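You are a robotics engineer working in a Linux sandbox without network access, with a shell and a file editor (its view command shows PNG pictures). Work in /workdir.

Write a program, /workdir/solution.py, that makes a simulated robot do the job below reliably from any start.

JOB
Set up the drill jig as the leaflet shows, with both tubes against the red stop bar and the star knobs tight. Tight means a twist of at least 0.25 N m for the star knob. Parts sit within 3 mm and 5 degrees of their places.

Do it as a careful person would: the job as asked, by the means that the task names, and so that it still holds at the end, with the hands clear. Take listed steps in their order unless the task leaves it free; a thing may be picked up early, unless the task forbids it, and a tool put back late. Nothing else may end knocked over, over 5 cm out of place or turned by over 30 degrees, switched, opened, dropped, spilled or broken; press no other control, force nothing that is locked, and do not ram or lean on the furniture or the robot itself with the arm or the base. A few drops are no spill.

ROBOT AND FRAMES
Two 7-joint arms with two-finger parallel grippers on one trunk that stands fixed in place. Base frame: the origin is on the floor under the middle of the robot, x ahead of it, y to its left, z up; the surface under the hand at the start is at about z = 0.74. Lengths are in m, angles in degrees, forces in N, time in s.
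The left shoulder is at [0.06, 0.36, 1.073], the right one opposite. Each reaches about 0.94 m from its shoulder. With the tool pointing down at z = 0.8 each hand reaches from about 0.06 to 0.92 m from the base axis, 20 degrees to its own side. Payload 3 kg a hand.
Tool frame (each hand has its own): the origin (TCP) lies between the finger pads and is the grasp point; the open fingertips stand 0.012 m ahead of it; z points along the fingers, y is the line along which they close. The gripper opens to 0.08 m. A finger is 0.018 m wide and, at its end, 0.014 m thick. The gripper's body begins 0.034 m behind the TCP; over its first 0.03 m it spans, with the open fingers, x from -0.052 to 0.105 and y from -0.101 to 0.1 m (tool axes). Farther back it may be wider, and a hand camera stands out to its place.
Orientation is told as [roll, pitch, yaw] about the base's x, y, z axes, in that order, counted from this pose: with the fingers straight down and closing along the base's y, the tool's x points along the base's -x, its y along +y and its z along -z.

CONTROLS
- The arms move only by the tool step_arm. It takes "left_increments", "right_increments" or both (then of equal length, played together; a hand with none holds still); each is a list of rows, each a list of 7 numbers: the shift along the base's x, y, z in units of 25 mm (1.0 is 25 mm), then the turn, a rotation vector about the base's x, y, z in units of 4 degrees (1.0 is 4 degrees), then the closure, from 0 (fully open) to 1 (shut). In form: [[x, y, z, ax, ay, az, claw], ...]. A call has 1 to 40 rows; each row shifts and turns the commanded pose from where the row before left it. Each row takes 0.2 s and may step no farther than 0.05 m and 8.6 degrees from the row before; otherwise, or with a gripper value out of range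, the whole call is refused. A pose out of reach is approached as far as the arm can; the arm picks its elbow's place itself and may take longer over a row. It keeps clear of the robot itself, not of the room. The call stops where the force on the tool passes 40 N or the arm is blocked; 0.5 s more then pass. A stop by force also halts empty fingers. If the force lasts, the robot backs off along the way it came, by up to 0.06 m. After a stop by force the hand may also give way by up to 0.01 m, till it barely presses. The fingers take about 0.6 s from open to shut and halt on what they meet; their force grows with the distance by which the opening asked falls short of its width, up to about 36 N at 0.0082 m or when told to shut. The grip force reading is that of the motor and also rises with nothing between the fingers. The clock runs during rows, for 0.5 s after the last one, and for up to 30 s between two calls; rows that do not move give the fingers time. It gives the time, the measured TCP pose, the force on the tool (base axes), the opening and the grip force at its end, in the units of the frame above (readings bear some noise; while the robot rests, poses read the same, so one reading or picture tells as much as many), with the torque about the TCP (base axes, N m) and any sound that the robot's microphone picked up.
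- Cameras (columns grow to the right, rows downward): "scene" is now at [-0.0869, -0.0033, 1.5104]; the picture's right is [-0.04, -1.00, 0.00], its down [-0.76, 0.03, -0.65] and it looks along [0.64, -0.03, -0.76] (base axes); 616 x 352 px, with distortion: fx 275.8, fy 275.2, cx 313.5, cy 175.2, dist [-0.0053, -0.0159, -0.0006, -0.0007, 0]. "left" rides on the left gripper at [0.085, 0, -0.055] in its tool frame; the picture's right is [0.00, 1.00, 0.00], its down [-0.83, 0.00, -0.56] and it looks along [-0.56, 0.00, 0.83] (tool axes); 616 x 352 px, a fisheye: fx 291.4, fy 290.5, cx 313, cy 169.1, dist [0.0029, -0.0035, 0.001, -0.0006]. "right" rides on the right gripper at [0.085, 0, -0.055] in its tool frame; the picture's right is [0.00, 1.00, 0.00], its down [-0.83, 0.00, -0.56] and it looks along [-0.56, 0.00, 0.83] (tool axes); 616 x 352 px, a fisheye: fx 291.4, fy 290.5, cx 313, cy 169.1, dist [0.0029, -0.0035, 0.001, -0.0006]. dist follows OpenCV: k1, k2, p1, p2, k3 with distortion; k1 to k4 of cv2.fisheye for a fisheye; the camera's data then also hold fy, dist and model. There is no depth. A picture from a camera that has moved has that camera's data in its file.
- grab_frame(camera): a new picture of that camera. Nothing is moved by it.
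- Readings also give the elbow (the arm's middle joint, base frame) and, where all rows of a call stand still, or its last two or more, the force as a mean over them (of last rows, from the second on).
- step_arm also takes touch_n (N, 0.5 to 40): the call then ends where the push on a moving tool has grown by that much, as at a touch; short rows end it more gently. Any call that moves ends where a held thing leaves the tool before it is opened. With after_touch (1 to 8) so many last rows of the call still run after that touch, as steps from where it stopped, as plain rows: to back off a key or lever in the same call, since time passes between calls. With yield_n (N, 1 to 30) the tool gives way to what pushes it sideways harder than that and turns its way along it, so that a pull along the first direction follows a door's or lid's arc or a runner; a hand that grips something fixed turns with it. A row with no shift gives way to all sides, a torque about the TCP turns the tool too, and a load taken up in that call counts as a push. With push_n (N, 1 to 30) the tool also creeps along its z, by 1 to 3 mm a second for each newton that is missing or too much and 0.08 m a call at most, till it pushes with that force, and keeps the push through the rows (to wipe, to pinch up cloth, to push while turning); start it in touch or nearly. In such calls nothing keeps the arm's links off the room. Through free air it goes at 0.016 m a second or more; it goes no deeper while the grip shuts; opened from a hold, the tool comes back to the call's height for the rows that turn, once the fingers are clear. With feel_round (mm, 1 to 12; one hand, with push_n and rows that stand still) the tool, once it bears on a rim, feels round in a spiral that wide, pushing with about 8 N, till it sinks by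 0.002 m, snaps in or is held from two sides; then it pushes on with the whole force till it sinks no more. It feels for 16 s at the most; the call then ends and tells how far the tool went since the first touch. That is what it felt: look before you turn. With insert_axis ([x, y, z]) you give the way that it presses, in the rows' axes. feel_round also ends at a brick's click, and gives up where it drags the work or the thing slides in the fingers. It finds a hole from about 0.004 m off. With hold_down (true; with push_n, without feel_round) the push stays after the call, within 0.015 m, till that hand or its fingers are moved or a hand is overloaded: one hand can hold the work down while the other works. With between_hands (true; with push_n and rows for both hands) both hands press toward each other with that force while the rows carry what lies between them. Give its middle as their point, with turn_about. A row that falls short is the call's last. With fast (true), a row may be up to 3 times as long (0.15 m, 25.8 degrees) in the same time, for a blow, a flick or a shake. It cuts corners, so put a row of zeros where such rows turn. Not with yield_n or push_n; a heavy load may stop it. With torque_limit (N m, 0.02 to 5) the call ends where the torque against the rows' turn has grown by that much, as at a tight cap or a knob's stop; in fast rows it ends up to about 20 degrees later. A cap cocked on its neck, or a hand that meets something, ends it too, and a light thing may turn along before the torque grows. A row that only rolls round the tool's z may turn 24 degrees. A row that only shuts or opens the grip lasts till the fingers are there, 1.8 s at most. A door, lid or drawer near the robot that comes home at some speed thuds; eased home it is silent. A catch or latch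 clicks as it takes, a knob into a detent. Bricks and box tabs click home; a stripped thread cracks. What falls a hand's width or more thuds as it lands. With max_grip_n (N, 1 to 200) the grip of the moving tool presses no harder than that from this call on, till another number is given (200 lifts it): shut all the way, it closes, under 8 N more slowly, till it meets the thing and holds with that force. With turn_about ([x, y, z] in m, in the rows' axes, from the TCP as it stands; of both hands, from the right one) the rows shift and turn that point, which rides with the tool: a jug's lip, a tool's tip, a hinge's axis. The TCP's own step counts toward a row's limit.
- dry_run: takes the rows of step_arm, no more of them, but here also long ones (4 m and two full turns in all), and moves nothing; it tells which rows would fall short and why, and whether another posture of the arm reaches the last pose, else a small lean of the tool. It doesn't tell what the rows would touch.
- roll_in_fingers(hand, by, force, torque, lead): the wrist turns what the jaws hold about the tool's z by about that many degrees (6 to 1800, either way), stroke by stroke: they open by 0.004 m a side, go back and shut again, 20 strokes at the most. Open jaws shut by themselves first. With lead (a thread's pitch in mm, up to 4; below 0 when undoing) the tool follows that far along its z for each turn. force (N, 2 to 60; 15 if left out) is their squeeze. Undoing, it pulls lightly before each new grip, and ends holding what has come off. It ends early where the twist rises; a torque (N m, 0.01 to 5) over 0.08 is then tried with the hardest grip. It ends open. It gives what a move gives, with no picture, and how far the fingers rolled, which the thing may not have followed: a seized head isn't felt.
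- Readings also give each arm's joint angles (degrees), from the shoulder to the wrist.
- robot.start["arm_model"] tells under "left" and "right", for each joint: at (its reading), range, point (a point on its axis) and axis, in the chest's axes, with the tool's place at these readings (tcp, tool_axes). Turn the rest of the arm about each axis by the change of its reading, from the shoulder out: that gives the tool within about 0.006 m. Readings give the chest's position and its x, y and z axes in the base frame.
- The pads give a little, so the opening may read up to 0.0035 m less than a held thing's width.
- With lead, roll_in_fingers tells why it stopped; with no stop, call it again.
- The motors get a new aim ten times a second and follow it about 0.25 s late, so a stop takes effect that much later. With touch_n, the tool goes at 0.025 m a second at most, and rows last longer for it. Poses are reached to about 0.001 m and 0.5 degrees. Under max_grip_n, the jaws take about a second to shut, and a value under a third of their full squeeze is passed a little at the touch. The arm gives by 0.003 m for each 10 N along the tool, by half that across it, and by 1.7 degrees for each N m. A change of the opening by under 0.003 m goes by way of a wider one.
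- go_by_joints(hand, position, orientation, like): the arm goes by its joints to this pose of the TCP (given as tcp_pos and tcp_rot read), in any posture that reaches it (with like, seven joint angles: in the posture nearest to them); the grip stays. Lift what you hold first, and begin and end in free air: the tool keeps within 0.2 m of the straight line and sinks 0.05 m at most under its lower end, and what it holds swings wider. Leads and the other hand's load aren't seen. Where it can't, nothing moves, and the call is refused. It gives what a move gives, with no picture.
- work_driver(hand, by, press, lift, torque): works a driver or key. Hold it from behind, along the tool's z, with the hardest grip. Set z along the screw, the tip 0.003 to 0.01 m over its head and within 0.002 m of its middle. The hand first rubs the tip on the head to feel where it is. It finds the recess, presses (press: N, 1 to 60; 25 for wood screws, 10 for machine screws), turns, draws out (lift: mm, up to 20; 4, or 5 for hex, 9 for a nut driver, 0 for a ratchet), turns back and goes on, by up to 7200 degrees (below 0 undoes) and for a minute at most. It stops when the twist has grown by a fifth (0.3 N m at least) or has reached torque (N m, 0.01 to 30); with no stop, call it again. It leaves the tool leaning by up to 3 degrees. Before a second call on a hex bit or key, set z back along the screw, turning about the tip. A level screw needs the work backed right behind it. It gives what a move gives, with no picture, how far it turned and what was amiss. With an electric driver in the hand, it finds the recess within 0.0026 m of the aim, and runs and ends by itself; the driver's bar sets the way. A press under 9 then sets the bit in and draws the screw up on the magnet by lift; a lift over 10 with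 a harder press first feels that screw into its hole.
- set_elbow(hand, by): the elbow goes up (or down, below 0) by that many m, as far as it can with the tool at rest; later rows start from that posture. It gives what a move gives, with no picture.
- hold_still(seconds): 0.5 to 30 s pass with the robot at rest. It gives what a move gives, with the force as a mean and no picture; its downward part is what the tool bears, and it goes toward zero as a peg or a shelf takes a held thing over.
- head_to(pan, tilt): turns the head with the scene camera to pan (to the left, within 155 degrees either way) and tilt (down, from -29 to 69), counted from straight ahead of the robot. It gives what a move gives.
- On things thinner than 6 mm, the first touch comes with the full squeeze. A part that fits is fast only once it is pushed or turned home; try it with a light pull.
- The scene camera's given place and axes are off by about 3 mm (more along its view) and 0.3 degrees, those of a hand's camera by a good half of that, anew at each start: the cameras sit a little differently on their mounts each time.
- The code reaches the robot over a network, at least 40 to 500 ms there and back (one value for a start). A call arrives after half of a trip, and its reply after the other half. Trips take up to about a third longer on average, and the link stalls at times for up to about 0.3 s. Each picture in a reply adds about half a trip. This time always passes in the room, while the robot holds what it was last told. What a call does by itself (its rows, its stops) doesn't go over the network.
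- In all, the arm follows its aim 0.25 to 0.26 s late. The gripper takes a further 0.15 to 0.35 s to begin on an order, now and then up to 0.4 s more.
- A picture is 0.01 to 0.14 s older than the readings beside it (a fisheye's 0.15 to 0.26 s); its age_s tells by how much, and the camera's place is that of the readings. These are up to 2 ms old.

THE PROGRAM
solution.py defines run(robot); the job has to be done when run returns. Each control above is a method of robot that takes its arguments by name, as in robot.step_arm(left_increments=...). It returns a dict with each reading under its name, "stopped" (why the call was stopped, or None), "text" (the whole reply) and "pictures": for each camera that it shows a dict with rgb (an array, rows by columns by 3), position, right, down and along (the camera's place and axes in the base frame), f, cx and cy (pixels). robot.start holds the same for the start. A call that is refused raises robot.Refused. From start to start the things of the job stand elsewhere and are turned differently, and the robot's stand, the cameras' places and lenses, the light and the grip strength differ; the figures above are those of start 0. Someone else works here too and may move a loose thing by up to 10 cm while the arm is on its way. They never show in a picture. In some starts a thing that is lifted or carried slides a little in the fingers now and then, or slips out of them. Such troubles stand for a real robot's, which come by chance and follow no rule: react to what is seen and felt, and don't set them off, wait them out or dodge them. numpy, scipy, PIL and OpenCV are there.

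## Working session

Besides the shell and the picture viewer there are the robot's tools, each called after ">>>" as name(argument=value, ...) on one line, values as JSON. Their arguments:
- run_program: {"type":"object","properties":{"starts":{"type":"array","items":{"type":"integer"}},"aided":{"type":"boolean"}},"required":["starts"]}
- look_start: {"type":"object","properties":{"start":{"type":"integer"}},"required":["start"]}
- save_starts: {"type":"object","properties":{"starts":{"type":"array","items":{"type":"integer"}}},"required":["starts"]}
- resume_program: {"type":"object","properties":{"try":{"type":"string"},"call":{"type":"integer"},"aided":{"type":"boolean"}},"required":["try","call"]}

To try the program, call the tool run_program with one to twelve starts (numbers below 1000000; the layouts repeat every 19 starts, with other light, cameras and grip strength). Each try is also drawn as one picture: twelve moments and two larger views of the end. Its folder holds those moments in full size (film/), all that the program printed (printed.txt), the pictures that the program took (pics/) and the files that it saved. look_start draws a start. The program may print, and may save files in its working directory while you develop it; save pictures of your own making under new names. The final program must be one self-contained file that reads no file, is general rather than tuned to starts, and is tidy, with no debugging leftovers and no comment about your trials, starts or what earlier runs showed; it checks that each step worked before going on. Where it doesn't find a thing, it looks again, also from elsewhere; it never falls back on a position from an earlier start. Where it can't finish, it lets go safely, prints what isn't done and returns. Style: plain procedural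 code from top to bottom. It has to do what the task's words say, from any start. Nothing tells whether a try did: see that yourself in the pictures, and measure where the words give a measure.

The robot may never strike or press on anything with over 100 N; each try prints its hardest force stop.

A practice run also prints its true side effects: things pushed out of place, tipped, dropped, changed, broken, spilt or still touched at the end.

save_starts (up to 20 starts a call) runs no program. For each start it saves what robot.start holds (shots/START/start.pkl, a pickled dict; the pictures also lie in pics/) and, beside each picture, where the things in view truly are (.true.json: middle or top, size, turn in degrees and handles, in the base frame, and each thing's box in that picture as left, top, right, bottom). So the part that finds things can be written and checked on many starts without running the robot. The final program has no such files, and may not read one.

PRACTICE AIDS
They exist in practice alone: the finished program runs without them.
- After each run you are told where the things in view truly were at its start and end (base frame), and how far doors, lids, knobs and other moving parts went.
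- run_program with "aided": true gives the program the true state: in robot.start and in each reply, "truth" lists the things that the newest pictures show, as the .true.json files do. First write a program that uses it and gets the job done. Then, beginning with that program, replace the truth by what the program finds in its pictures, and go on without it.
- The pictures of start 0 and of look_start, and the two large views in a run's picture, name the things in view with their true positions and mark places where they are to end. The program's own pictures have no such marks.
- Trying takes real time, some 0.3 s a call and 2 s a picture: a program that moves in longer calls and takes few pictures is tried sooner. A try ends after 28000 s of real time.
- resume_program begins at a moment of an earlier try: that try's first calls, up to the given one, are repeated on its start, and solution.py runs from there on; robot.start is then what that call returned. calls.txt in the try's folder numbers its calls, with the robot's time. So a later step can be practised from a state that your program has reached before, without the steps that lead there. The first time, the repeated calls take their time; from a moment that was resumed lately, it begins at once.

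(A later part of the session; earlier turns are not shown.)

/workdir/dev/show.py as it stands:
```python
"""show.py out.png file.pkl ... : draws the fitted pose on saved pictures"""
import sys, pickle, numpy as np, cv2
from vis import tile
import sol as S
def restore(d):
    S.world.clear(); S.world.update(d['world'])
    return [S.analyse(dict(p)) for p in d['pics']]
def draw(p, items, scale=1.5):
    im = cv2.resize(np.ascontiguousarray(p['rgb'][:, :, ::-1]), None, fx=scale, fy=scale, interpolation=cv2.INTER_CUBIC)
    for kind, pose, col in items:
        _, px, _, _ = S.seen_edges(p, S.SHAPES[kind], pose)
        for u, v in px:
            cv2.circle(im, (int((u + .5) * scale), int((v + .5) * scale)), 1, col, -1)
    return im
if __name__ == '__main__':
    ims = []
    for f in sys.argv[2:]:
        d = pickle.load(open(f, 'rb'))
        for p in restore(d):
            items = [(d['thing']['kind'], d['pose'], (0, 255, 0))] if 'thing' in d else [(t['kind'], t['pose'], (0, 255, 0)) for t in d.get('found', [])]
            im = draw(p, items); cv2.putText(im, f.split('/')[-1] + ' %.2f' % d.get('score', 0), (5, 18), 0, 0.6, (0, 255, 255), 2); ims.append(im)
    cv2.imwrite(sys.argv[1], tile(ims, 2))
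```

```bash
cd /workdir && cat src/40_setup.py; cat dev/build.sh dev/both.sh dev/mkdrop.sh dev/odd.sh
```

```text
# ---------------------------------------------------------------------------- the plate and the cameras

def find_plate():
    """Finds the plate and the leaflet behind it with the head's camera, turning the head if need be."""
    for pan, tilt in ((None, None), (0, 48), (0, 60), (25, 48), (-25, 48), (0, 36)):
        if pan is not None:
            order("head_to", pan=pan, tilt=tilt)
        pictures = [take_picture("scene")]
        world["things"] = []
        plate = find_fixture(pictures, "plate", ((0.2, -0.5), (1.0, 0.5)))
        if plate is not None:
            world["plate"] = plate
            if find_fixture(pictures, "leaflet", bench_area()) is not None:
                return True
    return False


def fit_mount(hand, pictures, plate, rise):
    """Fits the plate's pose and the camera's seat on the hand together; the plate may rise by so many mm."""
    total = np.zeros(12)
    for reach in (8, 6, 4, 3, 2, 2, 1.5):
        rows, misses, trusts = [], [], []
        for picture in pictures:
            points, gains, offset, trust = edge_equations(picture, PLATE, plate, reach, ())
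            rows.append(np.c_[motion_gains(points, gains, plate[:3, 3], np.eye(3)),
                              -motion_gains(points, gains, picture["pose"][:3, 3], picture["pose"][:3, :3])])
            misses.append(offset)
            trusts.append(trust)
        step = solve(np.vstack(rows), np.concatenate(misses), np.concatenate(trusts), reach,
                     (20, 20, rise, 0.1, 0.1, 5, 2, 2, 2, 0.1, 0.1, 0.1), total)
        total += step
        plate = moved(plate, plate[:3, 3], np.eye(3), step[:6])
        world["mount"][hand] = world["mount"][hand] @ shift(*step[6:9] * MM) @ spin(np.radians(step[9:]))
        for picture in pictures:
            picture["pose"] = picture["given"] @ world["mount"][hand]
    return plate


def feel_plate(hand, plate):
    """The height of the plate's face as the shut fingertips feel it, or None."""
    spots = [plate @ shift(x, y, FINGERTIP + 0.01) @ turn("z", yaw) @ DOWN for x, y, yaw in
             ((-0.045, 0, 0), (0, 0.125, 90), (0, 0.125, -90), (0, -0.125, 90), (0, -0.125, -90))]
    angles, strain = postures(hand, spots)
    strain += [np.inf if clearance(spot, 0, world["maps"]) < 8 else 0 for spot in spots]
    set_opening(hand, 0)
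    height, best = None, strain.argmin()
    if np.isfinite(strain[best]) and go_to(hand, spots[best], angles[best]):
        if play(hand, [row(hand, (0, 0, -0.8 * MM))] * 24, touch_n=4):
            height = tool_pose(hand)[2, 3] - FINGERTIP
        glide(hand, shift(z=0.09) @ spots[best])
    set_opening(hand, 0.08)
    return height


def calibrate(hand):
    """Looks at the plate from all sides and feels it, to learn where it is and how the camera sits."""
    plate, pictures = world["plate"], []
    for yaw, pitch in ((0, 25), (-90, -5), (-170, 5), (70, 15)):
        pictures += look_at(hand, plate[:3, 3], 0.245, turn("z", yaw * SIDE[hand]) @ turn("y", pitch) @ DOWN)
    if len(pictures) < 3:
        return None
    views, offsets = (pictures, np.ones(len(pictures))), grid(20, 2)
    plate = shift(*offsets[agreement(views, PLATE, plate, "grey", offsets).argmax()]) @ plate
    plate = fit_mount(hand, pictures, plate, 10)
    height = feel_plate(hand, plate)
    if height is not None and abs(height - plate[2, 3]) < 0.008:
        plate = fit_mount(hand, pictures, placed_at(plate, (*plate[:2, 3], height)), 0)
    return plate if agreement(views, PLATE, plate, "grey")[0] > 0.4 else None


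def calibrate_hands():
    """Calibrates both hands; the left one's view of the plate sets the frame that both then work in."""
    for hand in HANDS:
        plate = calibrate(hand)
        if plate is None:
            plate = calibrate(hand)
        if plate is None:
            return False
        if hand == "left":
            world["plate"] = world["things"][0]["pose"] = plate
            world["table"] = plate[2, 3] - PLATE_THICKNESS * MM
        else:
            world["bias"][hand] = shift(*(world["plate"][:3, 3] - plate[:3, 3]))
        world["maps"] = height_maps(world["things"])
    return True


# ---------------------------------------------------------------------------- surveying the bench

def survey(aside=0.0):
    """Pictures from above of the whole bench; aside shifts the viewpoints for a second opinion."""
    pictures = []
    for hand in sorted(HANDS, key=lambda hand: tool_pose(hand)[2, 3]):
        for x, y in ((-0.14, 0.1), (0.02, 0.13), (0.17, 0.12), (0.17, 0.38), (0.02, 0.41), (-0.14, 0.38)):
            place = np.r_[world["plate"][:2, 3] + (x + aside, (y + aside) * SIDE[hand]), world["table"]]
            pictures += look_at(hand, place, 0.3, turn("y", 25) @ DOWN)
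    return pictures


def parts(state, kind=None):
    return [thing for thing in world["things"] if thing["state"] == state and kind in (None, thing["kind"])]


def without(thing):
    return [other for other in world["things"] if other is not thing]


def missing_parts():
    return {kind: count - len(parts("loose", kind) + parts("fitted", kind)) for kind, count in COUNTS.items()
            if count > len(parts("loose", kind) + parts("fitted", kind))}


def look_round(place, distance):
    """Pictures of a place from three sides."""
    return [picture for yaw, pitch in ((80, 10), (-80, 10), (0, 20)) for picture in
            look_at("left" if place[1] > 0 else "right", place, distance, turn("z", yaw) @ turn("y", pitch) @ DOWN)]


def search(pictures, kind, area):
    """Hunts for a part, and looks at the likeliest places from close by; tells whether it was found."""
    guesses = hunt(pictures, kind, area)
    world["maps"] = height_maps(world["things"] + guesses)
    found = []
    for guess in guesses:
        if not any(part["score"] > SURE_SCORE for part in found):
            place = middle_of(kind, guess["pose"])
            close = look_round(place, LOOK_FROM.get(kind, 0.15) + 0.02)
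            found += fit_fallen(close, kind, [place[:2]], [guess["pose"]])[:1] if close else [guess]
    best = max(found, key=lambda part: part["score"], default={"score": 0})
    if best["score"] > LEAST_SCORE:
        world["things"].append(dict(best, fallen=True))
    world["maps"] = height_maps(world["things"])
    return best["score"] > LEAST_SCORE


def take_stock():
    """Finds the racks and every loose part afresh, looking again from elsewhere while one is missing."""
    pictures = []
    for aside in (0, -0.06, 0.05):
        pictures += survey(aside)
        if not pictures:
            continue
        for kind in ("small rack", "tube rack"):
            if not parts("fixed", kind):
                find_fixture(pictures, kind, bench_area())
        leaflet = parts("fixed", "leaflet")[0]
        views, _ = best_views(pictures, leaflet["pose"][:3, 3], 5)
        leaflet["pose"] = align(views, LEAFLET, leaflet["pose"], (10, 10, 0, 0, 0, 2), (10, 6, 4, 3, 2))
        world["things"] = parts("fixed") + parts("fitted")
        for kind, count in missing_parts().items():
            world["things"] += find_parts(pictures, kind, count, bench_area())
        world["maps"] = height_maps(world["things"])
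        for kind, count in missing_parts().items():
            for _ in range(count):
                search(pictures, kind, bench_area())
        if not missing_parts():
            break


def find_again(thing, seat):
    """Looks for a part that isn't where it was thought to be: in its seat, round about, and then all over.

    Tells whether it was found.
    """
    known = len(world["things"])
    kind, place = thing["kind"], middle_of(thing["kind"], thing["pose"])
    place = np.r_[min(place[0], world["plate"][0, 3] + 0.17), place[1], world["table"] + 0.02]
    pictures = look_round(place, 0.26)
    world["things"] = without(thing)
    if pictures and length(place[:2] - seat[:2, 3]) < 0.1:
        pose, score = refit(pictures, {"kind": kind, "pose": seat})
        if score > 0.9 * SEATED_SCORE[kind] and in_seat(kind, pose, seat):
            world["things"].append({"kind": kind, "pose": pose, "state": "loose"})
            return True
    if not (pictures and search(pictures, kind, (place[:2] - 0.2, place[:2] + 0.2))):
        take_stock()
    return len(world["things"]) >= known


#!/bin/bash
# usage: build.sh [extra files...]
cd /workdir; cat src/*.py > dev/sol.py; cat src/*.py "$@" > solution.py; python3 -c "import ast;ast.parse(open('solution.py').read())"
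#!/bin/bash
export OMP_NUM_THREADS=1; s=$1; shift; set -f
(python3 $s 0 "$@" > /tmp/a0.txt & python3 $s 1 "$@" > /tmp/a1.txt; wait); cat /tmp/a0.txt /tmp/a1.txt | sort -n
#!/bin/bash
# mkdrop.sh p seed from kinds -> /tmp/drop.py
(echo; echo "DROP_P, DROP_SEED, DROP_FROM, DROP_KINDS = $1, $2, $3, ${4:-None}"; cat /workdir/dev/drop.py) > /tmp/drop.py
#!/bin/bash
# odd.sh run-folder... : the unusual lines of the logs
for d in "$@"; do echo "== $d"; grep -n "passed its limit\|blocked\|left the tool\|REFUSED\|pick_up  -> None\|plan  -> None\|SOUND\|take_stock $\|missing {'\|Traceback\|hunt\|DROPPED\|TRUE \[\|find_parts\|GLIDE\|END" $d/log.txt | cut -c1-${W:-170} | head -${N:-40}; done
```

```bash
cd /workdir/dev && cat t25.py; ls ../runs/022_start39 | head -5; ls ../runs/022_start39 | wc -l; (time ./both.sh t25.py old '022_*/close_*.pkl' '022_start39/hunt_3*.pkl' '023_start39/close_1[0-5]*.pkl') 2>&1 | cut -c1-200 | tail -120
```

```text
import sys, glob, pickle, time, numpy as np
from sol import *
from show import restore
from t23 import FILES, truth_of
files = [f for a in sys.argv[2:] for f in (FILES if a == 'old' else sorted(glob.glob('../runs/' + a)))]
for i, f in enumerate(files):
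    if i % 2 != int(sys.argv[1]): continue
    d = pickle.load(open(f, 'rb')); pics = restore(d); tr, place = truth_of(d); kind = d['kind']
    if not pics or tr is None: continue
    t0 = time.time()
    found = fit_fallen(pics, kind, [place[:2]], d.get('starts', ()))[:1] if 'close' in f else hunt(pics, kind, (place[:2] - 0.2, place[:2] + 0.2))
    print(i, f[17:-4], kind, 'tilt', tr['tilt'], '|', '  '.join('%.2f/%.0f/%d%s' % (t['score'], length(middle_of(kind, t['pose']) - tr['centre']) * 1000, angle(t['pose'][:3, 2], (0, 0, 1)), 'L' * t.get('leaning', 0)) for t in found), flush=True)
calls.txt
close_134.pkl
close_502.pkl
close_514.pkl
close_588.pkl
113
Still running in the background as job /tmp/bash_jobs.1000/ed7e86e60a19 (pid 1598).
```

```bash
cd /workdir && cat src/35_find.py
```

```text
# ---------------------------------------------------------------------------- finding things

# How well a part's shape has to agree with pictures from afar, from close by, and in its seat.
FAR_SCORE, CLOSE_SCORE, SEATED_SCORE = (dict(zip(COUNTS, scores)) for scores in (
    (0.5, 0.5, 0.6, 0.52, 0.48, 0.4, 0.52),
    (0.75, 0.78, 0.7, 0.56, 0.56, 0.45, 0.5),
    (0.7, 0.75, 0.55, 0.46, 0.42, 0.42, 0.48)))
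# The same for a part that has fallen: worth a closer look, worth a try, and beyond doubt.
FAINT_SCORE, LEAST_SCORE, SURE_SCORE = 0.1, 0.3, 0.45


def grid(reach, step, heights=(0,)):
    span = np.arange(-reach, reach + step / 2, step)
    return np.array(list(itertools.product(span, span, heights))) * MM


def footprint(solids, pose, half):
    """The solids seen from above, on a square of cells round the origin."""
    cells = np.zeros((2 * half + 1,) * 2, np.float32)
    for solid in solids:
        outline = np.round((apply(pose, solid["corners"])[:, 1::-1] / CELL + half) * 8).astype(np.int32)
        cv2.fillConvexPoly(cells, cv2.convexHull(outline), 1.0, shift=3)
    return cells


def top_view(pictures, material, height, area):
    """Colour and edges of all pictures, merged on a level plane over an area (two corners)."""
    xs, ys = (np.arange(low, high, CELL, dtype=np.float32) for low, high in zip(*area))
    total, weights = np.zeros((len(xs), len(ys), 3), np.float32), np.full((len(xs), len(ys), 1), 1e-4, np.float32)
    for picture in pictures:
        eye = picture["pose"][:3, 3]
        span = 1.5 * (eye[2] - height)
        rows, columns = (slice(*np.searchsorted(v, (c - span, c + span))) for v, c in zip((xs, ys), eye))
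        plane = np.stack(np.broadcast_arrays(xs[rows, None], ys[columns], height), -1)
        if min(plane.shape) < 3:
            continue
        pixels = project(picture, plane)
        weight = (sample(picture["free"], pixels) > 0.99) * ((eye[2] - height) / np.sum((plane - eye) ** 2, -1)) ** 4
        weight = cv2.erode(weight.astype(np.float32), np.ones((3, 3)))[..., None]
        total[rows, columns] += weight * np.dstack([sample(colour_map(picture, material), pixels),
                                                    edge_map(0.5 * sample(picture["tone"], pixels))])
        weights[rows, columns] += weight
    return total / weights


def spot(pictures, form, material, height, yaws, area, count):
    """Rough poses of a shape from its outline seen from above: the best few, as (score, x, y, height, yaw)."""
    half = math.ceil(form["radius"] / CELL) + 6
    view = top_view(pictures, material, height, area)
    found = []
    for yaw in yaws:
        face = footprint(form["solids"], turn("z", yaw) @ shift(*-form["middle"]), half)
        ring = cv2.dilate(face, np.ones((9, 9))) - cv2.dilate(face, np.ones((3, 3)))
        edges = edge_map(20 * face[..., None].repeat(3, 2))
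        inner, outer, *lines = (
            cv2.filter2D(view[..., layer], -1, kernel, borderType=cv2.BORDER_REPLICATE) for layer, kernel in
            ((0, face / face.sum()), (0, ring / ring.sum()), (1, edges[..., 0]), (2, edges[..., 1])))
        score = inner * (1 - 0.7 * outer + (2 if half > 40 else 0.5) * sum(lines) / np.hypot(*edges.T).sum())
        for i, j in np.argwhere((score > 0.15) & (score >= cv2.dilate(score, np.ones((7, 7))))):
            found.append((float(score[i, j]), area[0][0] + i * CELL, area[0][1] + j * CELL, height, yaw))
    best = []
    for item in sorted(found, reverse=True):
        if len(best) < count and all(math.dist(item[1:3], other[1:3]) > 0.016 for other in best):
            best.append(item)
    return best


def best_views(pictures, place, count=3):
    """The pictures that show the place largest and free of the hand, and a weight for each."""
    around = place + np.array([(0, 0, 0), (1, 0, 0), (-1, 0, 0), (0, 1, 0), (0, -1, 0)]) * 0.015
    weights = []
    for picture in pictures:
        away = picture["pose"][:3, 3] - place
        weights.append(sample(picture["free"], project(picture, around)).mean() ** 2 * away[2] / length(away) ** 3)
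    chosen = [i for i in np.argsort(weights)[::-1][:count] if weights[i] > 0.15 * max(weights)]
    return [pictures[i] for i in chosen], np.array([weights[i] for i in chosen])


def agreement(views, form, pose, material, offsets=np.zeros((1, 3)), cover=()):
    """How well the shape, at each offset from the pose, agrees with the weighted pictures: up to about 1."""
    total, weights = np.zeros(len(offsets)), 1e-6
    for picture, weight in zip(*views):
        edge, inner, outer, share = likeness(picture, form, pose, material, offsets, cover)
        total += weight * share * (0.7 * edge + 0.45 * (inner - 0.6 * outer)) * ramp(inner, -0.1, 0.35)
        weights += weight * np.maximum(share, 0.4)
    return total / weights


def bench_area():
    middle = world["plate"][:2, 3]
    return middle - (0.25, 0.595), middle + (0.3, 0.595)


def overlap(kind, pose, things):
    """Whether a part at this pose would take up the same room as one of the things."""
    for thing in things:
        for (a, pose_a), (b, pose_b) in itertools.permutations(((kind, pose), (thing["kind"], thing["pose"]))):
            core = SHAPES[a]["middle"] + 0.7 * (SHAPES[a]["points"] - SHAPES[a]["middle"])
            if inside(SHAPES[b]["solids"], apply(inverse(pose_b) @ pose_a, core)).mean() > 0.12:
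                return True
    return False


def find_fixture(pictures, kind, area):
    """Finds something that stands on the bench roughly square to the robot, and adds it to the things."""
    form, material = SHAPES[kind], MATERIALS[kind]
    outline = LEAFLET_FOOT if kind == "leaflet" else form
    level = world["table"] + np.ptp(outline["solids"][0]["corners"][:, 2])
    best = (0.35, None)
    for _, x, y, _, yaw in spot(pictures, outline, material, level, range(-20, 21, 2), area, 8):
        pose = shift(x, y, world["table"] - form["corners"][:, 2].min()) @ turn("z", yaw) @ shift(*-outline["middle"][:2])
        if not overlap(kind, pose, world["things"]):
            views = best_views(pictures, pose[:3, 3], 4)
            pose = align(views[0], form, pose, (10, 10, 0, 0, 0, 3))
            best = max(best, (agreement(views, form, pose, material)[0], pose), key=lambda item: item[0])
    if best[1] is not None:
        world["things"].append({"kind": kind, "pose": best[1], "state": "fixed"})
    return best[1]


def is_floor(solid):
    return np.ptp(solid["corners"][:, :2], axis=0).min() > 0.03


def floor_heights(place):
    """The heights of the topmost level faces at the place on which something can stand."""
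    heights = {world["table"]}
    for thing in world["things"]:
        if thing["state"] == "fixed" and thing["kind"] != "leaflet":
            local = apply(inverse(thing["pose"]), np.r_[place[:2], 0])[:2]
            for solid in SHAPES[thing["kind"]]["solids"]:
                low, high = solid["corners"].min(0), solid["corners"].max(0)
                if is_floor(solid) and all((local > low[:2]) & (local < high[:2])):
                    heights.add(thing["pose"][2, 3] + high[2])
    return sorted(heights)[-2:]


def cover_near(things, place):
    """The parts close enough to the place to hide some of it."""
    return [(SHAPES[thing["kind"]], thing["pose"]) for thing in things if thing["state"] != "fixed"
            and length(thing["pose"][:2, 3] - place[:2]) < SHAPES[thing["kind"]]["radius"] + 0.04]


def fit_part(pictures, kind, material, x, y, floors, offsets):
    """The best poses of a part near a spot, for each way in which it may lie, with their scores."""
    form, cover, found = SHAPES[kind], cover_near(world["things"], (x, y)), []
    views = best_views(pictures, np.array([x, y, world["table"] + 0.015]))
    for lie, (rest, repeat, _) in enumerate(LIES[kind]):
        guesses = []
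        for floor, yaw in itertools.product(floors, range(0, repeat, 10)):
            pose = shift(x, y, floor) @ turn("z", yaw) @ rest
            scores = agreement((views[0][:2], views[1][:2]), form, pose, material, offsets, cover)
            guesses.append((scores.max(), shift(*offsets[scores.argmax()]) @ pose))
        for _, pose in sorted(guesses, key=lambda guess: -guess[0])[:2]:
            pose = align(views[0], form, pose, (4, 4, 0, 0, 0, 10), (4, 3, 2, 2), cover=cover)
            found.append((agreement(views, form, pose, material, cover=cover)[0] - 0.03 * bool(lie), pose))
    return sorted(found, key=lambda item: -item[0])


def fit_tube(pictures, x, y, z, yaw):
    """The best pose of a tube near a rough one, level or with one end raised, with its score."""
    form = SHAPES["tube"]
    views = best_views(pictures, np.array([x, y, z]), 5)
    found = []
    for slope in (0, -10, 10):
        pose = shift(x, y, z) @ turn("z", yaw) @ turn("x", slope)
        offsets = np.array(list(itertools.product(range(-6, 7, 2), range(-16, 17, 2), range(-8, 13, 4)))) * MM
        offsets = offsets @ pose[:3, :3].T
        pose = shift(*offsets[agreement(views, form, pose, "steel", offsets).argmax()]) @ pose
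        pose = align(views[0], form, pose, (5, 10, 8, 6, 0, 4), (5, 4, 3, 2, 2), pose[:3, :3])
        found.append((agreement(views, form, pose, "steel")[0], pose))
    return max(found, key=lambda item: item[0])


def misses_at(kind, pose):
    """How often such a part was not found at this place from close by."""
    return sum(what == kind and length(place - middle_of(kind, pose)) < 0.012 for what, place in world["misses"])


def coloured_spots(pictures, kind, area, things, rises=(0,)):
    """Where the colour and outline of a part show, apart from the things: best first, as (x, y, z, yaw)."""
    rest, repeat, _ = LIES[kind][0]
    heights = (0.013, 0.028) if kind == "tube" else (0.7 * SHAPES[kind]["corners"][:, 2].max(),)
    yaws = range(0, repeat, 4 if kind == "tube" else 12)
    spots = [item for height, rise in itertools.product(heights, rises) for item in
             spot(pictures, SHAPES[kind], MATERIALS[kind], world["table"] + height + rise, yaws, area, 40)]
    for _, x, y, z, yaw in sorted(spots, reverse=True):
        rough = shift(x, y, z if kind == "tube" else floor_heights((x, y))[-1]) @ turn("z", yaw) @ rest
        if not overlap(kind, rough, things):
            yield x, y, z, yaw


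def distinct(kind, found, least):
    """Parts from scored poses, best first: those that score enough, lie on the bench and have room there."""
    chosen = []
    for score, pose in sorted(((score - 0.1 * misses_at(kind, pose), pose) for score, pose in found), key=lambda item: -item[0]):
        on_bench = all((pose[:2, 3] > bench_area()[0]) & (pose[:2, 3] < bench_area()[1]))
        if score > least and on_bench and not overlap(kind, pose, world["things"] + chosen):
            chosen.append({"kind": kind, "pose": pose, "state": "loose", "score": score})
    return chosen


def find_parts(pictures, kind, count, area):
    """Up to so many more parts of a kind that lie plainly in the area."""
    offsets = grid(6, 1.5) if SHAPES[kind]["radius"] < 0.03 else grid(9, 1.8)
    found = [fit_tube(pictures, x, y, z, yaw) if kind == "tube" else
             fit_part(pictures, kind, MATERIALS[kind], x, y, floor_heights((x, y)), offsets)[0]
             for x, y, z, yaw in itertools.islice(coloured_spots(pictures, kind, area, world["things"]), count + 6)]
    return distinct(kind, found, FAR_SCORE[kind])[:count]


def best_fit(pictures, kind, poses, offsets, spread, cover):
    """The pose that fits close pictures best, beginning from each of the poses at each offset; and its score."""
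    form, views = SHAPES[kind], (pictures, np.ones(len(pictures)))
    # A sheen can take the colour out of a face, so whatever isn't the bench's wood will do as well.
    materials = ("not wood", MATERIALS[kind])
    scores = np.max([[agreement(views, form, pose, material, offsets, cover) for pose in poses] for material in materials], 0)
    i, j = np.unravel_index(scores.argmax(), scores.shape)
    pose = align(pictures, form, shift(*offsets[j]) @ poses[i], spread, cover=cover)
    return pose, max(agreement(views, form, pose, material, cover=cover)[0] for material in materials)


def refit(pictures, thing):
    """A part's pose fitted afresh to close pictures, and its score. From a single one, its height is kept."""
    kind, pose = thing["kind"], thing["pose"]
    yaws = (0, -5, 5, -10, 10)
    if kind in ROUND and abs(pose[2, 2]) > 0.9:
        yaws = range(0, LIES[kind][0][1], 10)
    spread = (3, 3, 3 * (len(pictures) > 1), 0, 0, 5 * (len(yaws) > 1))
    return best_fit(pictures, kind, [turned(kind, pose, yaw) for yaw in yaws], grid(4, 1), spread,
                    cover_near(without(thing), pose[:3, 3]))


def in_seat(kind, pose, seat):
    """Whether a part sits in its seat. A tube may yet be short of the bar, and a knob high on its stud."""
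    x, y, z = np.abs(apply(inverse(seat), pose[:3, 3])) / (1, 6 if kind == "tube" else 1, 5 if kind == "star knob" else 1)
    axis = 2 if kind in ROUND else 1
    askew_by = angle(pose[:3, axis], seat[:3, axis])
    upright = kind == "tube" or pose[2, 2] > 0.99
    return max(math.hypot(x, y), z) < 2.5 * MM and min(askew_by, 180 - askew_by) < 5 and upright
```

```bash
cat /tmp/bash_jobs.1000/ed7e86e60a19/stdout | tail -125 | cut -c1-110
```

```text
import sys, glob, pickle, time, numpy as np
from sol import *
from show import restore
from t23 import FILES, truth_of
files = [f for a in sys.argv[2:] for f in (FILES if a == 'old' else sorted(glob.glob('../runs/' + a)))]
for i, f in enumerate(files):
    if i % 2 != int(sys.argv[1]): continue
    d = pickle.load(open(f, 'rb')); pics = restore(d); tr, place = truth_of(d); kind = d['kind']
    if not pics or tr is None: continue
    t0 = time.time()
    found = fit_fallen(pics, kind, [place[:2]], d.get('starts', ()))[:1] if 'close' in f else hunt(pics, kind,
    print(i, f[17:-4], kind, 'tilt', tr['tilt'], '|', '  '.join('%.2f/%.0f/%d%s' % (t['score'], length(middle_
calls.txt
close_134.pkl
close_502.pkl
close_514.pkl
close_588.pkl
113
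0 21/drop_127 saddle tilt 0 | 0.92/1/0  0.42/213/63L  0.32/226/63L
1 21/drop_156 saddle tilt 90 | 0.47/1/89
2 21/drop_187 saddle tilt 90 | 0.71/1/89  0.45/143/67L  0.30/269/10L
3 21/drop_219 saddle tilt 90 | 0.74/114/90  0.50/1/89  0.24/260/89
4 21/drop_254 stop bar tilt 0 | 1.14/1/0
5 21/drop_284 tube tilt 16 | 0.17/2/0
6 21/drop_315 tube tilt 2 | 0.69/2/0  0.12/133/10  0.10/227/4
7 21/drop_345 strap tilt 90 | 0.94/1/90
8 27/drop_336 strap tilt 90 | 0.96/2/89
9 27/drop_370 black bush tilt 90 | 0.75/2/89  0.19/246/143L
10 27/drop_398 black bush tilt 0 | 0.94/2/0  0.20/117/68L
11 27/drop_427 brass bush tilt 0 | 0.72/2/0  0.46/132/89  0.33/272/117L
12 27/drop_457 brass bush tilt 90 | 0.69/144/0  0.65/123/0  0.51/7/179
13 27/drop_487 star knob tilt 180 | 0.72/2/179  0.23/252/167L  0.21/93/83L
14 27/drop_520 star knob tilt 165 | 0.76/165/179  0.39/181/54L  0.37/160/53L
15 31/drop_434 black bush tilt 90 | 0.12/1/90
16 31/drop_470 black bush tilt 180 | 0.33/1/179
17 31/drop_500 brass bush tilt 90 | 0.52/0/89
18 31/drop_529 star knob tilt 68 | 0.66/2/67L
19 31/drop_558 star knob tilt 0 | 0.76/2/0  0.69/78/67  0.11/143/67
20 34/drop_233 stop bar tilt 90 | 1.05/2/90  0.22/213/33L  0.15/49/108
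21 34/drop_260 tube tilt 9 | 0.81/2/8  0.21/145/0  0.17/158/1
22 34/drop_295 tube tilt 34 | 0.71/1/3  0.56/201/9  0.43/182/2
23 34/drop_326 strap tilt 14 | 1.04/2/14L
24 34/drop_355 strap tilt 92 | 0.93/118/14L  0.27/26/91L  0.22/152/109L
25 34/drop_383 black bush tilt 90 | 0.40/151/145L  0.15/162/90  0.11/93/179
26 34/drop_412 black bush tilt 90 | 0.52/2/89  0.17/150/0  0.15/79/167L
27 34/drop_441 brass bush tilt 90 | 0.44/103/155L  0.42/115/146L  0.37/2/89
28 35/drop_475 black bush tilt 180 | 1.05/2/179
29 35/drop_502 brass bush tilt 0 | 0.96/1/0  0.60/113/179
30 35/drop_530 brass bush tilt 90 | 0.41/1/89  0.34/257/144L
31 35/drop_560 star knob tilt 68 | 0.58/2/67L  0.12/419/0
32 35/drop_590 star knob tilt 180 | 0.71/2/179  0.21/203/21L  0.17/232/67
33 44/drop_123 saddle tilt 0 | 0.59/1/0  0.38/198/65L  0.20/271/135L
34 44/drop_157 saddle tilt 0 | 0.90/1/0  0.50/165/0  0.23/146/72L
35 44/drop_187 saddle tilt 0 | 0.84/166/0  0.68/1/0  0.59/131/90
36 44/drop_216 stop bar tilt 68 | 0.85/2/67L
37 44/drop_251 tube tilt 34 | 0.91/2/0  0.12/213/1
38 44/drop_281 tube tilt 1 | 0.57/2/0
39 44/drop_316 strap tilt 166 | 0.83/1/165L  0.27/264/119L  0.15/176/89
40 32/find_169 saddle tilt 90 | 0.54/1/89  0.12/228/170L
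41 52/find_264 stop bar tilt 87 | 0.98/2/97L  0.16/256/142L
42 34/find_730 star knob tilt 67 | 0.75/2/68
43 39/close_134 saddle tilt 0 | 0.77/2/0
44 39/close_502 strap tilt 42 | 0.32/11/41L
45 39/close_514 strap tilt 42 | 0.47/5/37L
46 39/close_588 strap tilt 90 | 1.01/2/90
47 39/close_635 strap tilt 90 | 0.84/2/90
48 39/close_711 black bush tilt 0 | 1.04/2/0
49 39/close_816 brass bush tilt 90 | 0.54/1/89
50 43/close_139 saddle tilt 0 | 0.61/2/0
51 43/close_210 saddle tilt 90 | 0.55/2/89
52 43/close_223 saddle tilt 90 | 
53 43/close_235 saddle tilt 90 | 
54 43/close_264 saddle tilt 90 | 0.44/2/89
55 43/close_277 saddle tilt 90 | 
56 43/close_289 saddle tilt 90 | 
57 43/close_497 saddle tilt 90 | 0.67/1/89
58 43/close_538 saddle tilt 90 | 0.67/2/90
59 45/close_168 saddle tilt 90 | 0.48/2/90
60 45/close_180 saddle tilt 90 | 
61 45/close_296 saddle tilt 90 | 0.58/3/90
62 45/close_308 saddle tilt 90 | 0.21/606/90
63 45/close_321 saddle tilt 90 | 
64 45/close_364 saddle tilt 90 | 0.69/1/89
65 45/close_377 saddle tilt 90 | 
66 45/close_390 saddle tilt 90 | 
67 45/close_434 saddle tilt 90 | 0.74/2/90
68 45/close_482 saddle tilt 0 | 1.03/2/0
69 47/close_230 saddle tilt 0 | 0.94/2/0
70 47/close_489 strap tilt 180 | 1.22/1/179
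71 47/close_682 strap tilt 180 | 1.24/2/179
72 47/close_855 black bush tilt 90 | 0.81/2/89
73 47/close_981 brass bush tilt 90 | 0.67/2/90
74 48/close_209 saddle tilt 0 | 0.84/1/0
75 48/close_285 stop bar tilt 114 | 0.88/2/113L
76 48/close_332 stop bar tilt 90 | 1.07/2/90
77 49/close_160 saddle tilt 0 | 0.87/1/0
78 49/close_233 saddle tilt 180 | 0.79/1/179
79 49/close_299 saddle tilt 90 | 0.69/1/90
80 49/close_346 saddle tilt 0 | 1.01/1/0
81 39/hunt_359 tube tilt 124 | 0.59/2/0  0.12/208/15
82 39/hunt_375 tube tilt 124 | 0.40/2/0  0.19/241/4
83 39/close_1088 brass bush tilt 90 | 0.64/1/89
84 39/close_1251 brass bush tilt 0 | 0.27/218/153L
85 39/close_1263 brass bush tilt 0 | 0.25/254/159L
86 39/close_1275 brass bush tilt 0 | 0.22/251/175L
87 39/close_1332 brass bush tilt 0 | 0.29/254/162L
88 39/close_1344 brass bush tilt 0 | 0.25/218/144L
89 39/close_1356 brass bush tilt 0 | 
90 39/close_1411 brass bush tilt 0 | 0.28/216/159L
91 39/close_1423 brass bush tilt 0 | 0.32/254/162L
92 39/close_1508 brass bush tilt 0 | 0.27/217/157L
93 39/close_1520 brass bush tilt 0 | 0.24/256/144L
94 39/close_1532 brass bush tilt 0 | 0.30/215/150L

real	10m8.771s
user	17m49.025s
sys	0m0.970s
```

```bash
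cd /workdir && sed -i 's/^FAINT_SCORE, LEAST_SCORE, SURE_SCORE = .*/FAINT_SCORE, LEAST_SCORE, SURE_SCORE = 0.1, 0.37, 0.5/' src/35_find.py && dev/build.sh dev/trace.py && cat dev/trace.py && du -sh runs && df -h /workdir | tail -1
```

```text
# ======================================================================== development trace
import pickle, time, warnings, traceback
warnings.simplefilter('ignore')
_T = {"calls": 0, "pics": 0, "depth": 0, "n": 0, "truth": {}}
def _f(v):
    if isinstance(v, np.ndarray) and v.shape == (4, 4):
        return "P" + str(np.round(v[:3, 3] * 1000, 1).tolist()) + str(np.round(Rotation.from_matrix(v[:3, :3]).as_euler("xyz", degrees=True)).astype(int).tolist())
    if isinstance(v, np.ndarray): return str(np.round(v, 4).tolist()) if v.size < 10 else "arr"
    if isinstance(v, (float, np.floating)): return "%.3g" % v
        if "rgb" in v: return "pic"
        if "kind" in v: return v["kind"] + ":" + v.get("state", "") + _f(v["pose"])
        if "hand" in v: return "{%s c%.1f w%.0f/%.0f %s}" % (v["hand"], v["cost"], v["width"] * 1000, v["opening"] * 1000, _f(v["tool"] @ DOWN))
        return "dict"
    if isinstance(v, (list, tuple)): return "(" + ", ".join(_f(x) for x in v[:6]) + ")"
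    return str(v)
def _say(*a):
    with open("log.txt", "a") as f:
        print(" " * _T["depth"] + "[%d %.0fs]" % (_T["calls"], world.get("reading", {}).get("t", 0)), *a, file=f)
def _rel(hand):
    t = inverse(world["plate"]) @ tool_pose(hand) @ DOWN; r = world["reading"]
    return hand[0].upper() + _f(t) + " F" + str(r[hand + "_wrist_force"]) + " op%.1f g%.0f" % (r[hand + "_opening"] * 1000, r[hand + "_finger_force"])
_order = order
def order(control, **a):
    _T["calls"] += 1
    try:
        r = _order(control, **a)
    except world["robot"].Refused as e:
        _say("REFUSED", control, str(e)[:200]); raise
    hand = a.get("hand") or ("left" if "left_increments" in a else "right")
    extra = {k: v for k, v in a.items() if not k.endswith("increments") and k != "insert_axis"}
    if control == "grab_frame":
        _T["pics"] += 1
        _T["truths"] = (_T.get("truths", []) + [r.get("truth") or []])[-3:]
    elif control == "dry_run":
        if "every row is in reach" not in r: _say("dry_run:", str(r)[:120].replace("\n", " "))
    elif r.get("stopped") or (control == "step_arm" and extra) or control == "roll_in_fingers":
        more = {k: v for k, v in r.items() if not k.startswith(("left", "right", "chest", "head", "pictures", "text", "truth", "stopped", "stops so")) and k != "t"}
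        _say(control, extra if control == "step_arm" else "", _rel(hand), "STOP " + r["stopped"].replace("the force on the tool changed by as much as was asked", "touch").split("; the commanded")[0][:150] if r.get("stopped") else "", more or "")
    elif any("sound" in k or "heard" in k for k in r):
        _say("SOUND", {k: v for k, v in r.items() if "sound" in k or "heard" in k})
    return r
def _trace(name, show_args=True, quiet=False):
    inner = globals()[name]
    def outer(*a, **k):
        t = time.process_time()
        if not quiet: _say(name, _f(a) if show_args else "")
        _T["depth"] += 1
        try: r = inner(*a, **k)
        finally: _T["depth"] -= 1
        _say(name, _f(a) if quiet and show_args else "", "->", _f(r), "cpu%.0f" % (time.process_time() - t) if time.process_time() - t > 3 else "")
        return r
    globals()[name] = outer
for _n in "find_again take_stock do_step move_part fetch_out_early".split():
    if _n in globals(): _trace(_n, _n in ("do_step", "find_again"))
for _n in "find_plate calibrate feel_plate plan pick_up carry put_in_place set_down push_to_bar try_tightness sweep way_to_sweep".split():
    if _n in globals(): _trace(_n, False, True)
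_glide = glide
def glide(hand, *poses, **k):
    ok = _glide(hand, *poses, **k)
    if not ok and not world["reading"].get("stopped"):
        here = tool_pose(hand)
        _say("GLIDE MISS", hand, np.round((poses[-1][:3, 3] - here[:3, 3]) * 1000, 1), np.round(turn_between(here, poses[-1]), 1), _f(here @ DOWN), joints(hand), world["reading"]["text"][:200].split("\nt:")[0].replace("\n", " | "))
    return ok
def _slim(p): return {k: p[k] for k in ("rgb", "f", "fy", "cx", "cy", "dist", "model", "camera", "given", "pose", "free")}
def _state(): return {k: v for k, v in world.items() if k not in ("robot", "reading", "maps")}
def _keep(name, **data):
    _T["n"] += 1
    pickle.dump(dict(data, world=_state(), truth=list({str(t["centre"]): t for ts in _T.get("truths", []) for t in ts}.values())), open("%s_%03d.pkl" % (name, _T["calls"]), "wb"))
_refit = refit
def refit(pictures, thing):
    pose, score = _refit(pictures, thing)
    _say("refit", thing["kind"], len(pictures), "moved", np.round((pose[:3, 3] - thing["pose"][:3, 3]) * 1000, 1), np.round(turn_between(thing["pose"], pose), 1), "score %.2f" % score, _f(pose))
    _keep("refit", pics=[_slim(p) for p in pictures], thing=thing, pose=pose, score=score)
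    return pose, score
_find_parts = find_parts
def find_parts(pictures, kind, count, area):
    found = _find_parts(pictures, kind, count, area)
    if len(pictures) >= 6 and kind == next(iter(missing_parts()), None) and _T.get("kept") != _T["calls"]:
        _T["kept"] = _T["calls"]; _keep("survey", pics=[_slim(p) for p in pictures])
    return found
def _report(name, pictures, kind, found, **more):
    if len(pictures) < 6: _keep(name, pics=[_slim(p) for p in pictures], kind=kind, found=found, **more)
    near = [t for ts in _T.get("truths", []) for t in ts if kind.split()[-1] in t["name"].split()[-1] and not any(length(middle_of(o["kind"], o["pose"]) - t["centre"]) < 0.008 for o in world["things"])]
    tr = near[-1] if near else None
    _say("hunt" if name == "hunt" else "hunt close", kind, "TRUE %s tilt %s" % (np.round(apply(inverse(world["plate"]), np.array(tr["centre"])) * 1000).astype(int).tolist(), tr["tilt"]) if tr else "", "|",
         "  ".join("%.2f/%s/%d%s" % (t["score"], "%.1f" % (length(middle_of(kind, t["pose"]) - tr["centre"]) * 1000) if tr else np.round(middle_of(kind, t["pose"]) * 1000).astype(int).tolist(), angle(t["pose"][:3, 2], (0, 0, 1)), "L" * t.get("leaning", 0)) for t in found[:3]))
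_hunt, _fit_fallen = hunt, fit_fallen
def hunt(pictures, kind, area):
    _T["hunting"] = True; found = _hunt(pictures, kind, area); _T["hunting"] = False
    _report("hunt", pictures, kind, found, area=area)
    return found
def fit_fallen(pictures, kind, spots, starts=()):
    found = _fit_fallen(pictures, kind, spots, starts)
    if not _T.get("hunting"): _report("close", pictures, kind, found, place=np.r_[spots[0][:2], 0.76], starts=starts)
    return found
_carry = carry
def carry(kind, held, put, pose):
    def look():
        if "truth" not in world["reading"] or not gripping(put["hand"]): return
        picture = take_picture(put["hand"]); tool = tool_pose(put["hand"]); tr = _truth(kind, tool[:3, 3])
        if tr: _say("TRUE in hand", kind, np.round((apply(inverse(tool), np.array(tr["centre"])) - middle_of(kind, held)) * 1000, 1), "tilt", tr["tilt"], "yaw", tr["yaw"], "op%.1f" % (opening(put["hand"]) * 1000))
        _keep("hand", pics=[_slim(picture)], kind=kind, held=held, tool=tool, opening=opening(put["hand"]))
    look(); r = _carry(kind, held, put, pose); look()
    return r
def _truth(kind, near):
    things = [t for t in world["reading"].get("truth") or [] if kind.split()[-1] in t["name"].split()[-1]]
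    return min(things, key=lambda t: length(np.array(t["centre"]) - near)) if things else None
_stock = take_stock
def take_stock(*a):
    _stock(*a)
    for th in parts("loose"): _say("   ", _f(th))
    _say("missing", missing_parts())
_step = do_step
def do_step(step):
    pickle.dump(_state(), open("world_%02d_call%d.pkl" % (STEPS.index(step), _T["calls"]), "wb"))
    return _step(step)
_run = run
def run(robot):
    try: _run(robot)
    except Exception: _say(traceback.format_exc()); raise
    _say("END")
6.1G	runs
/dev/vda        252G  7.5G   74G  10% /
```

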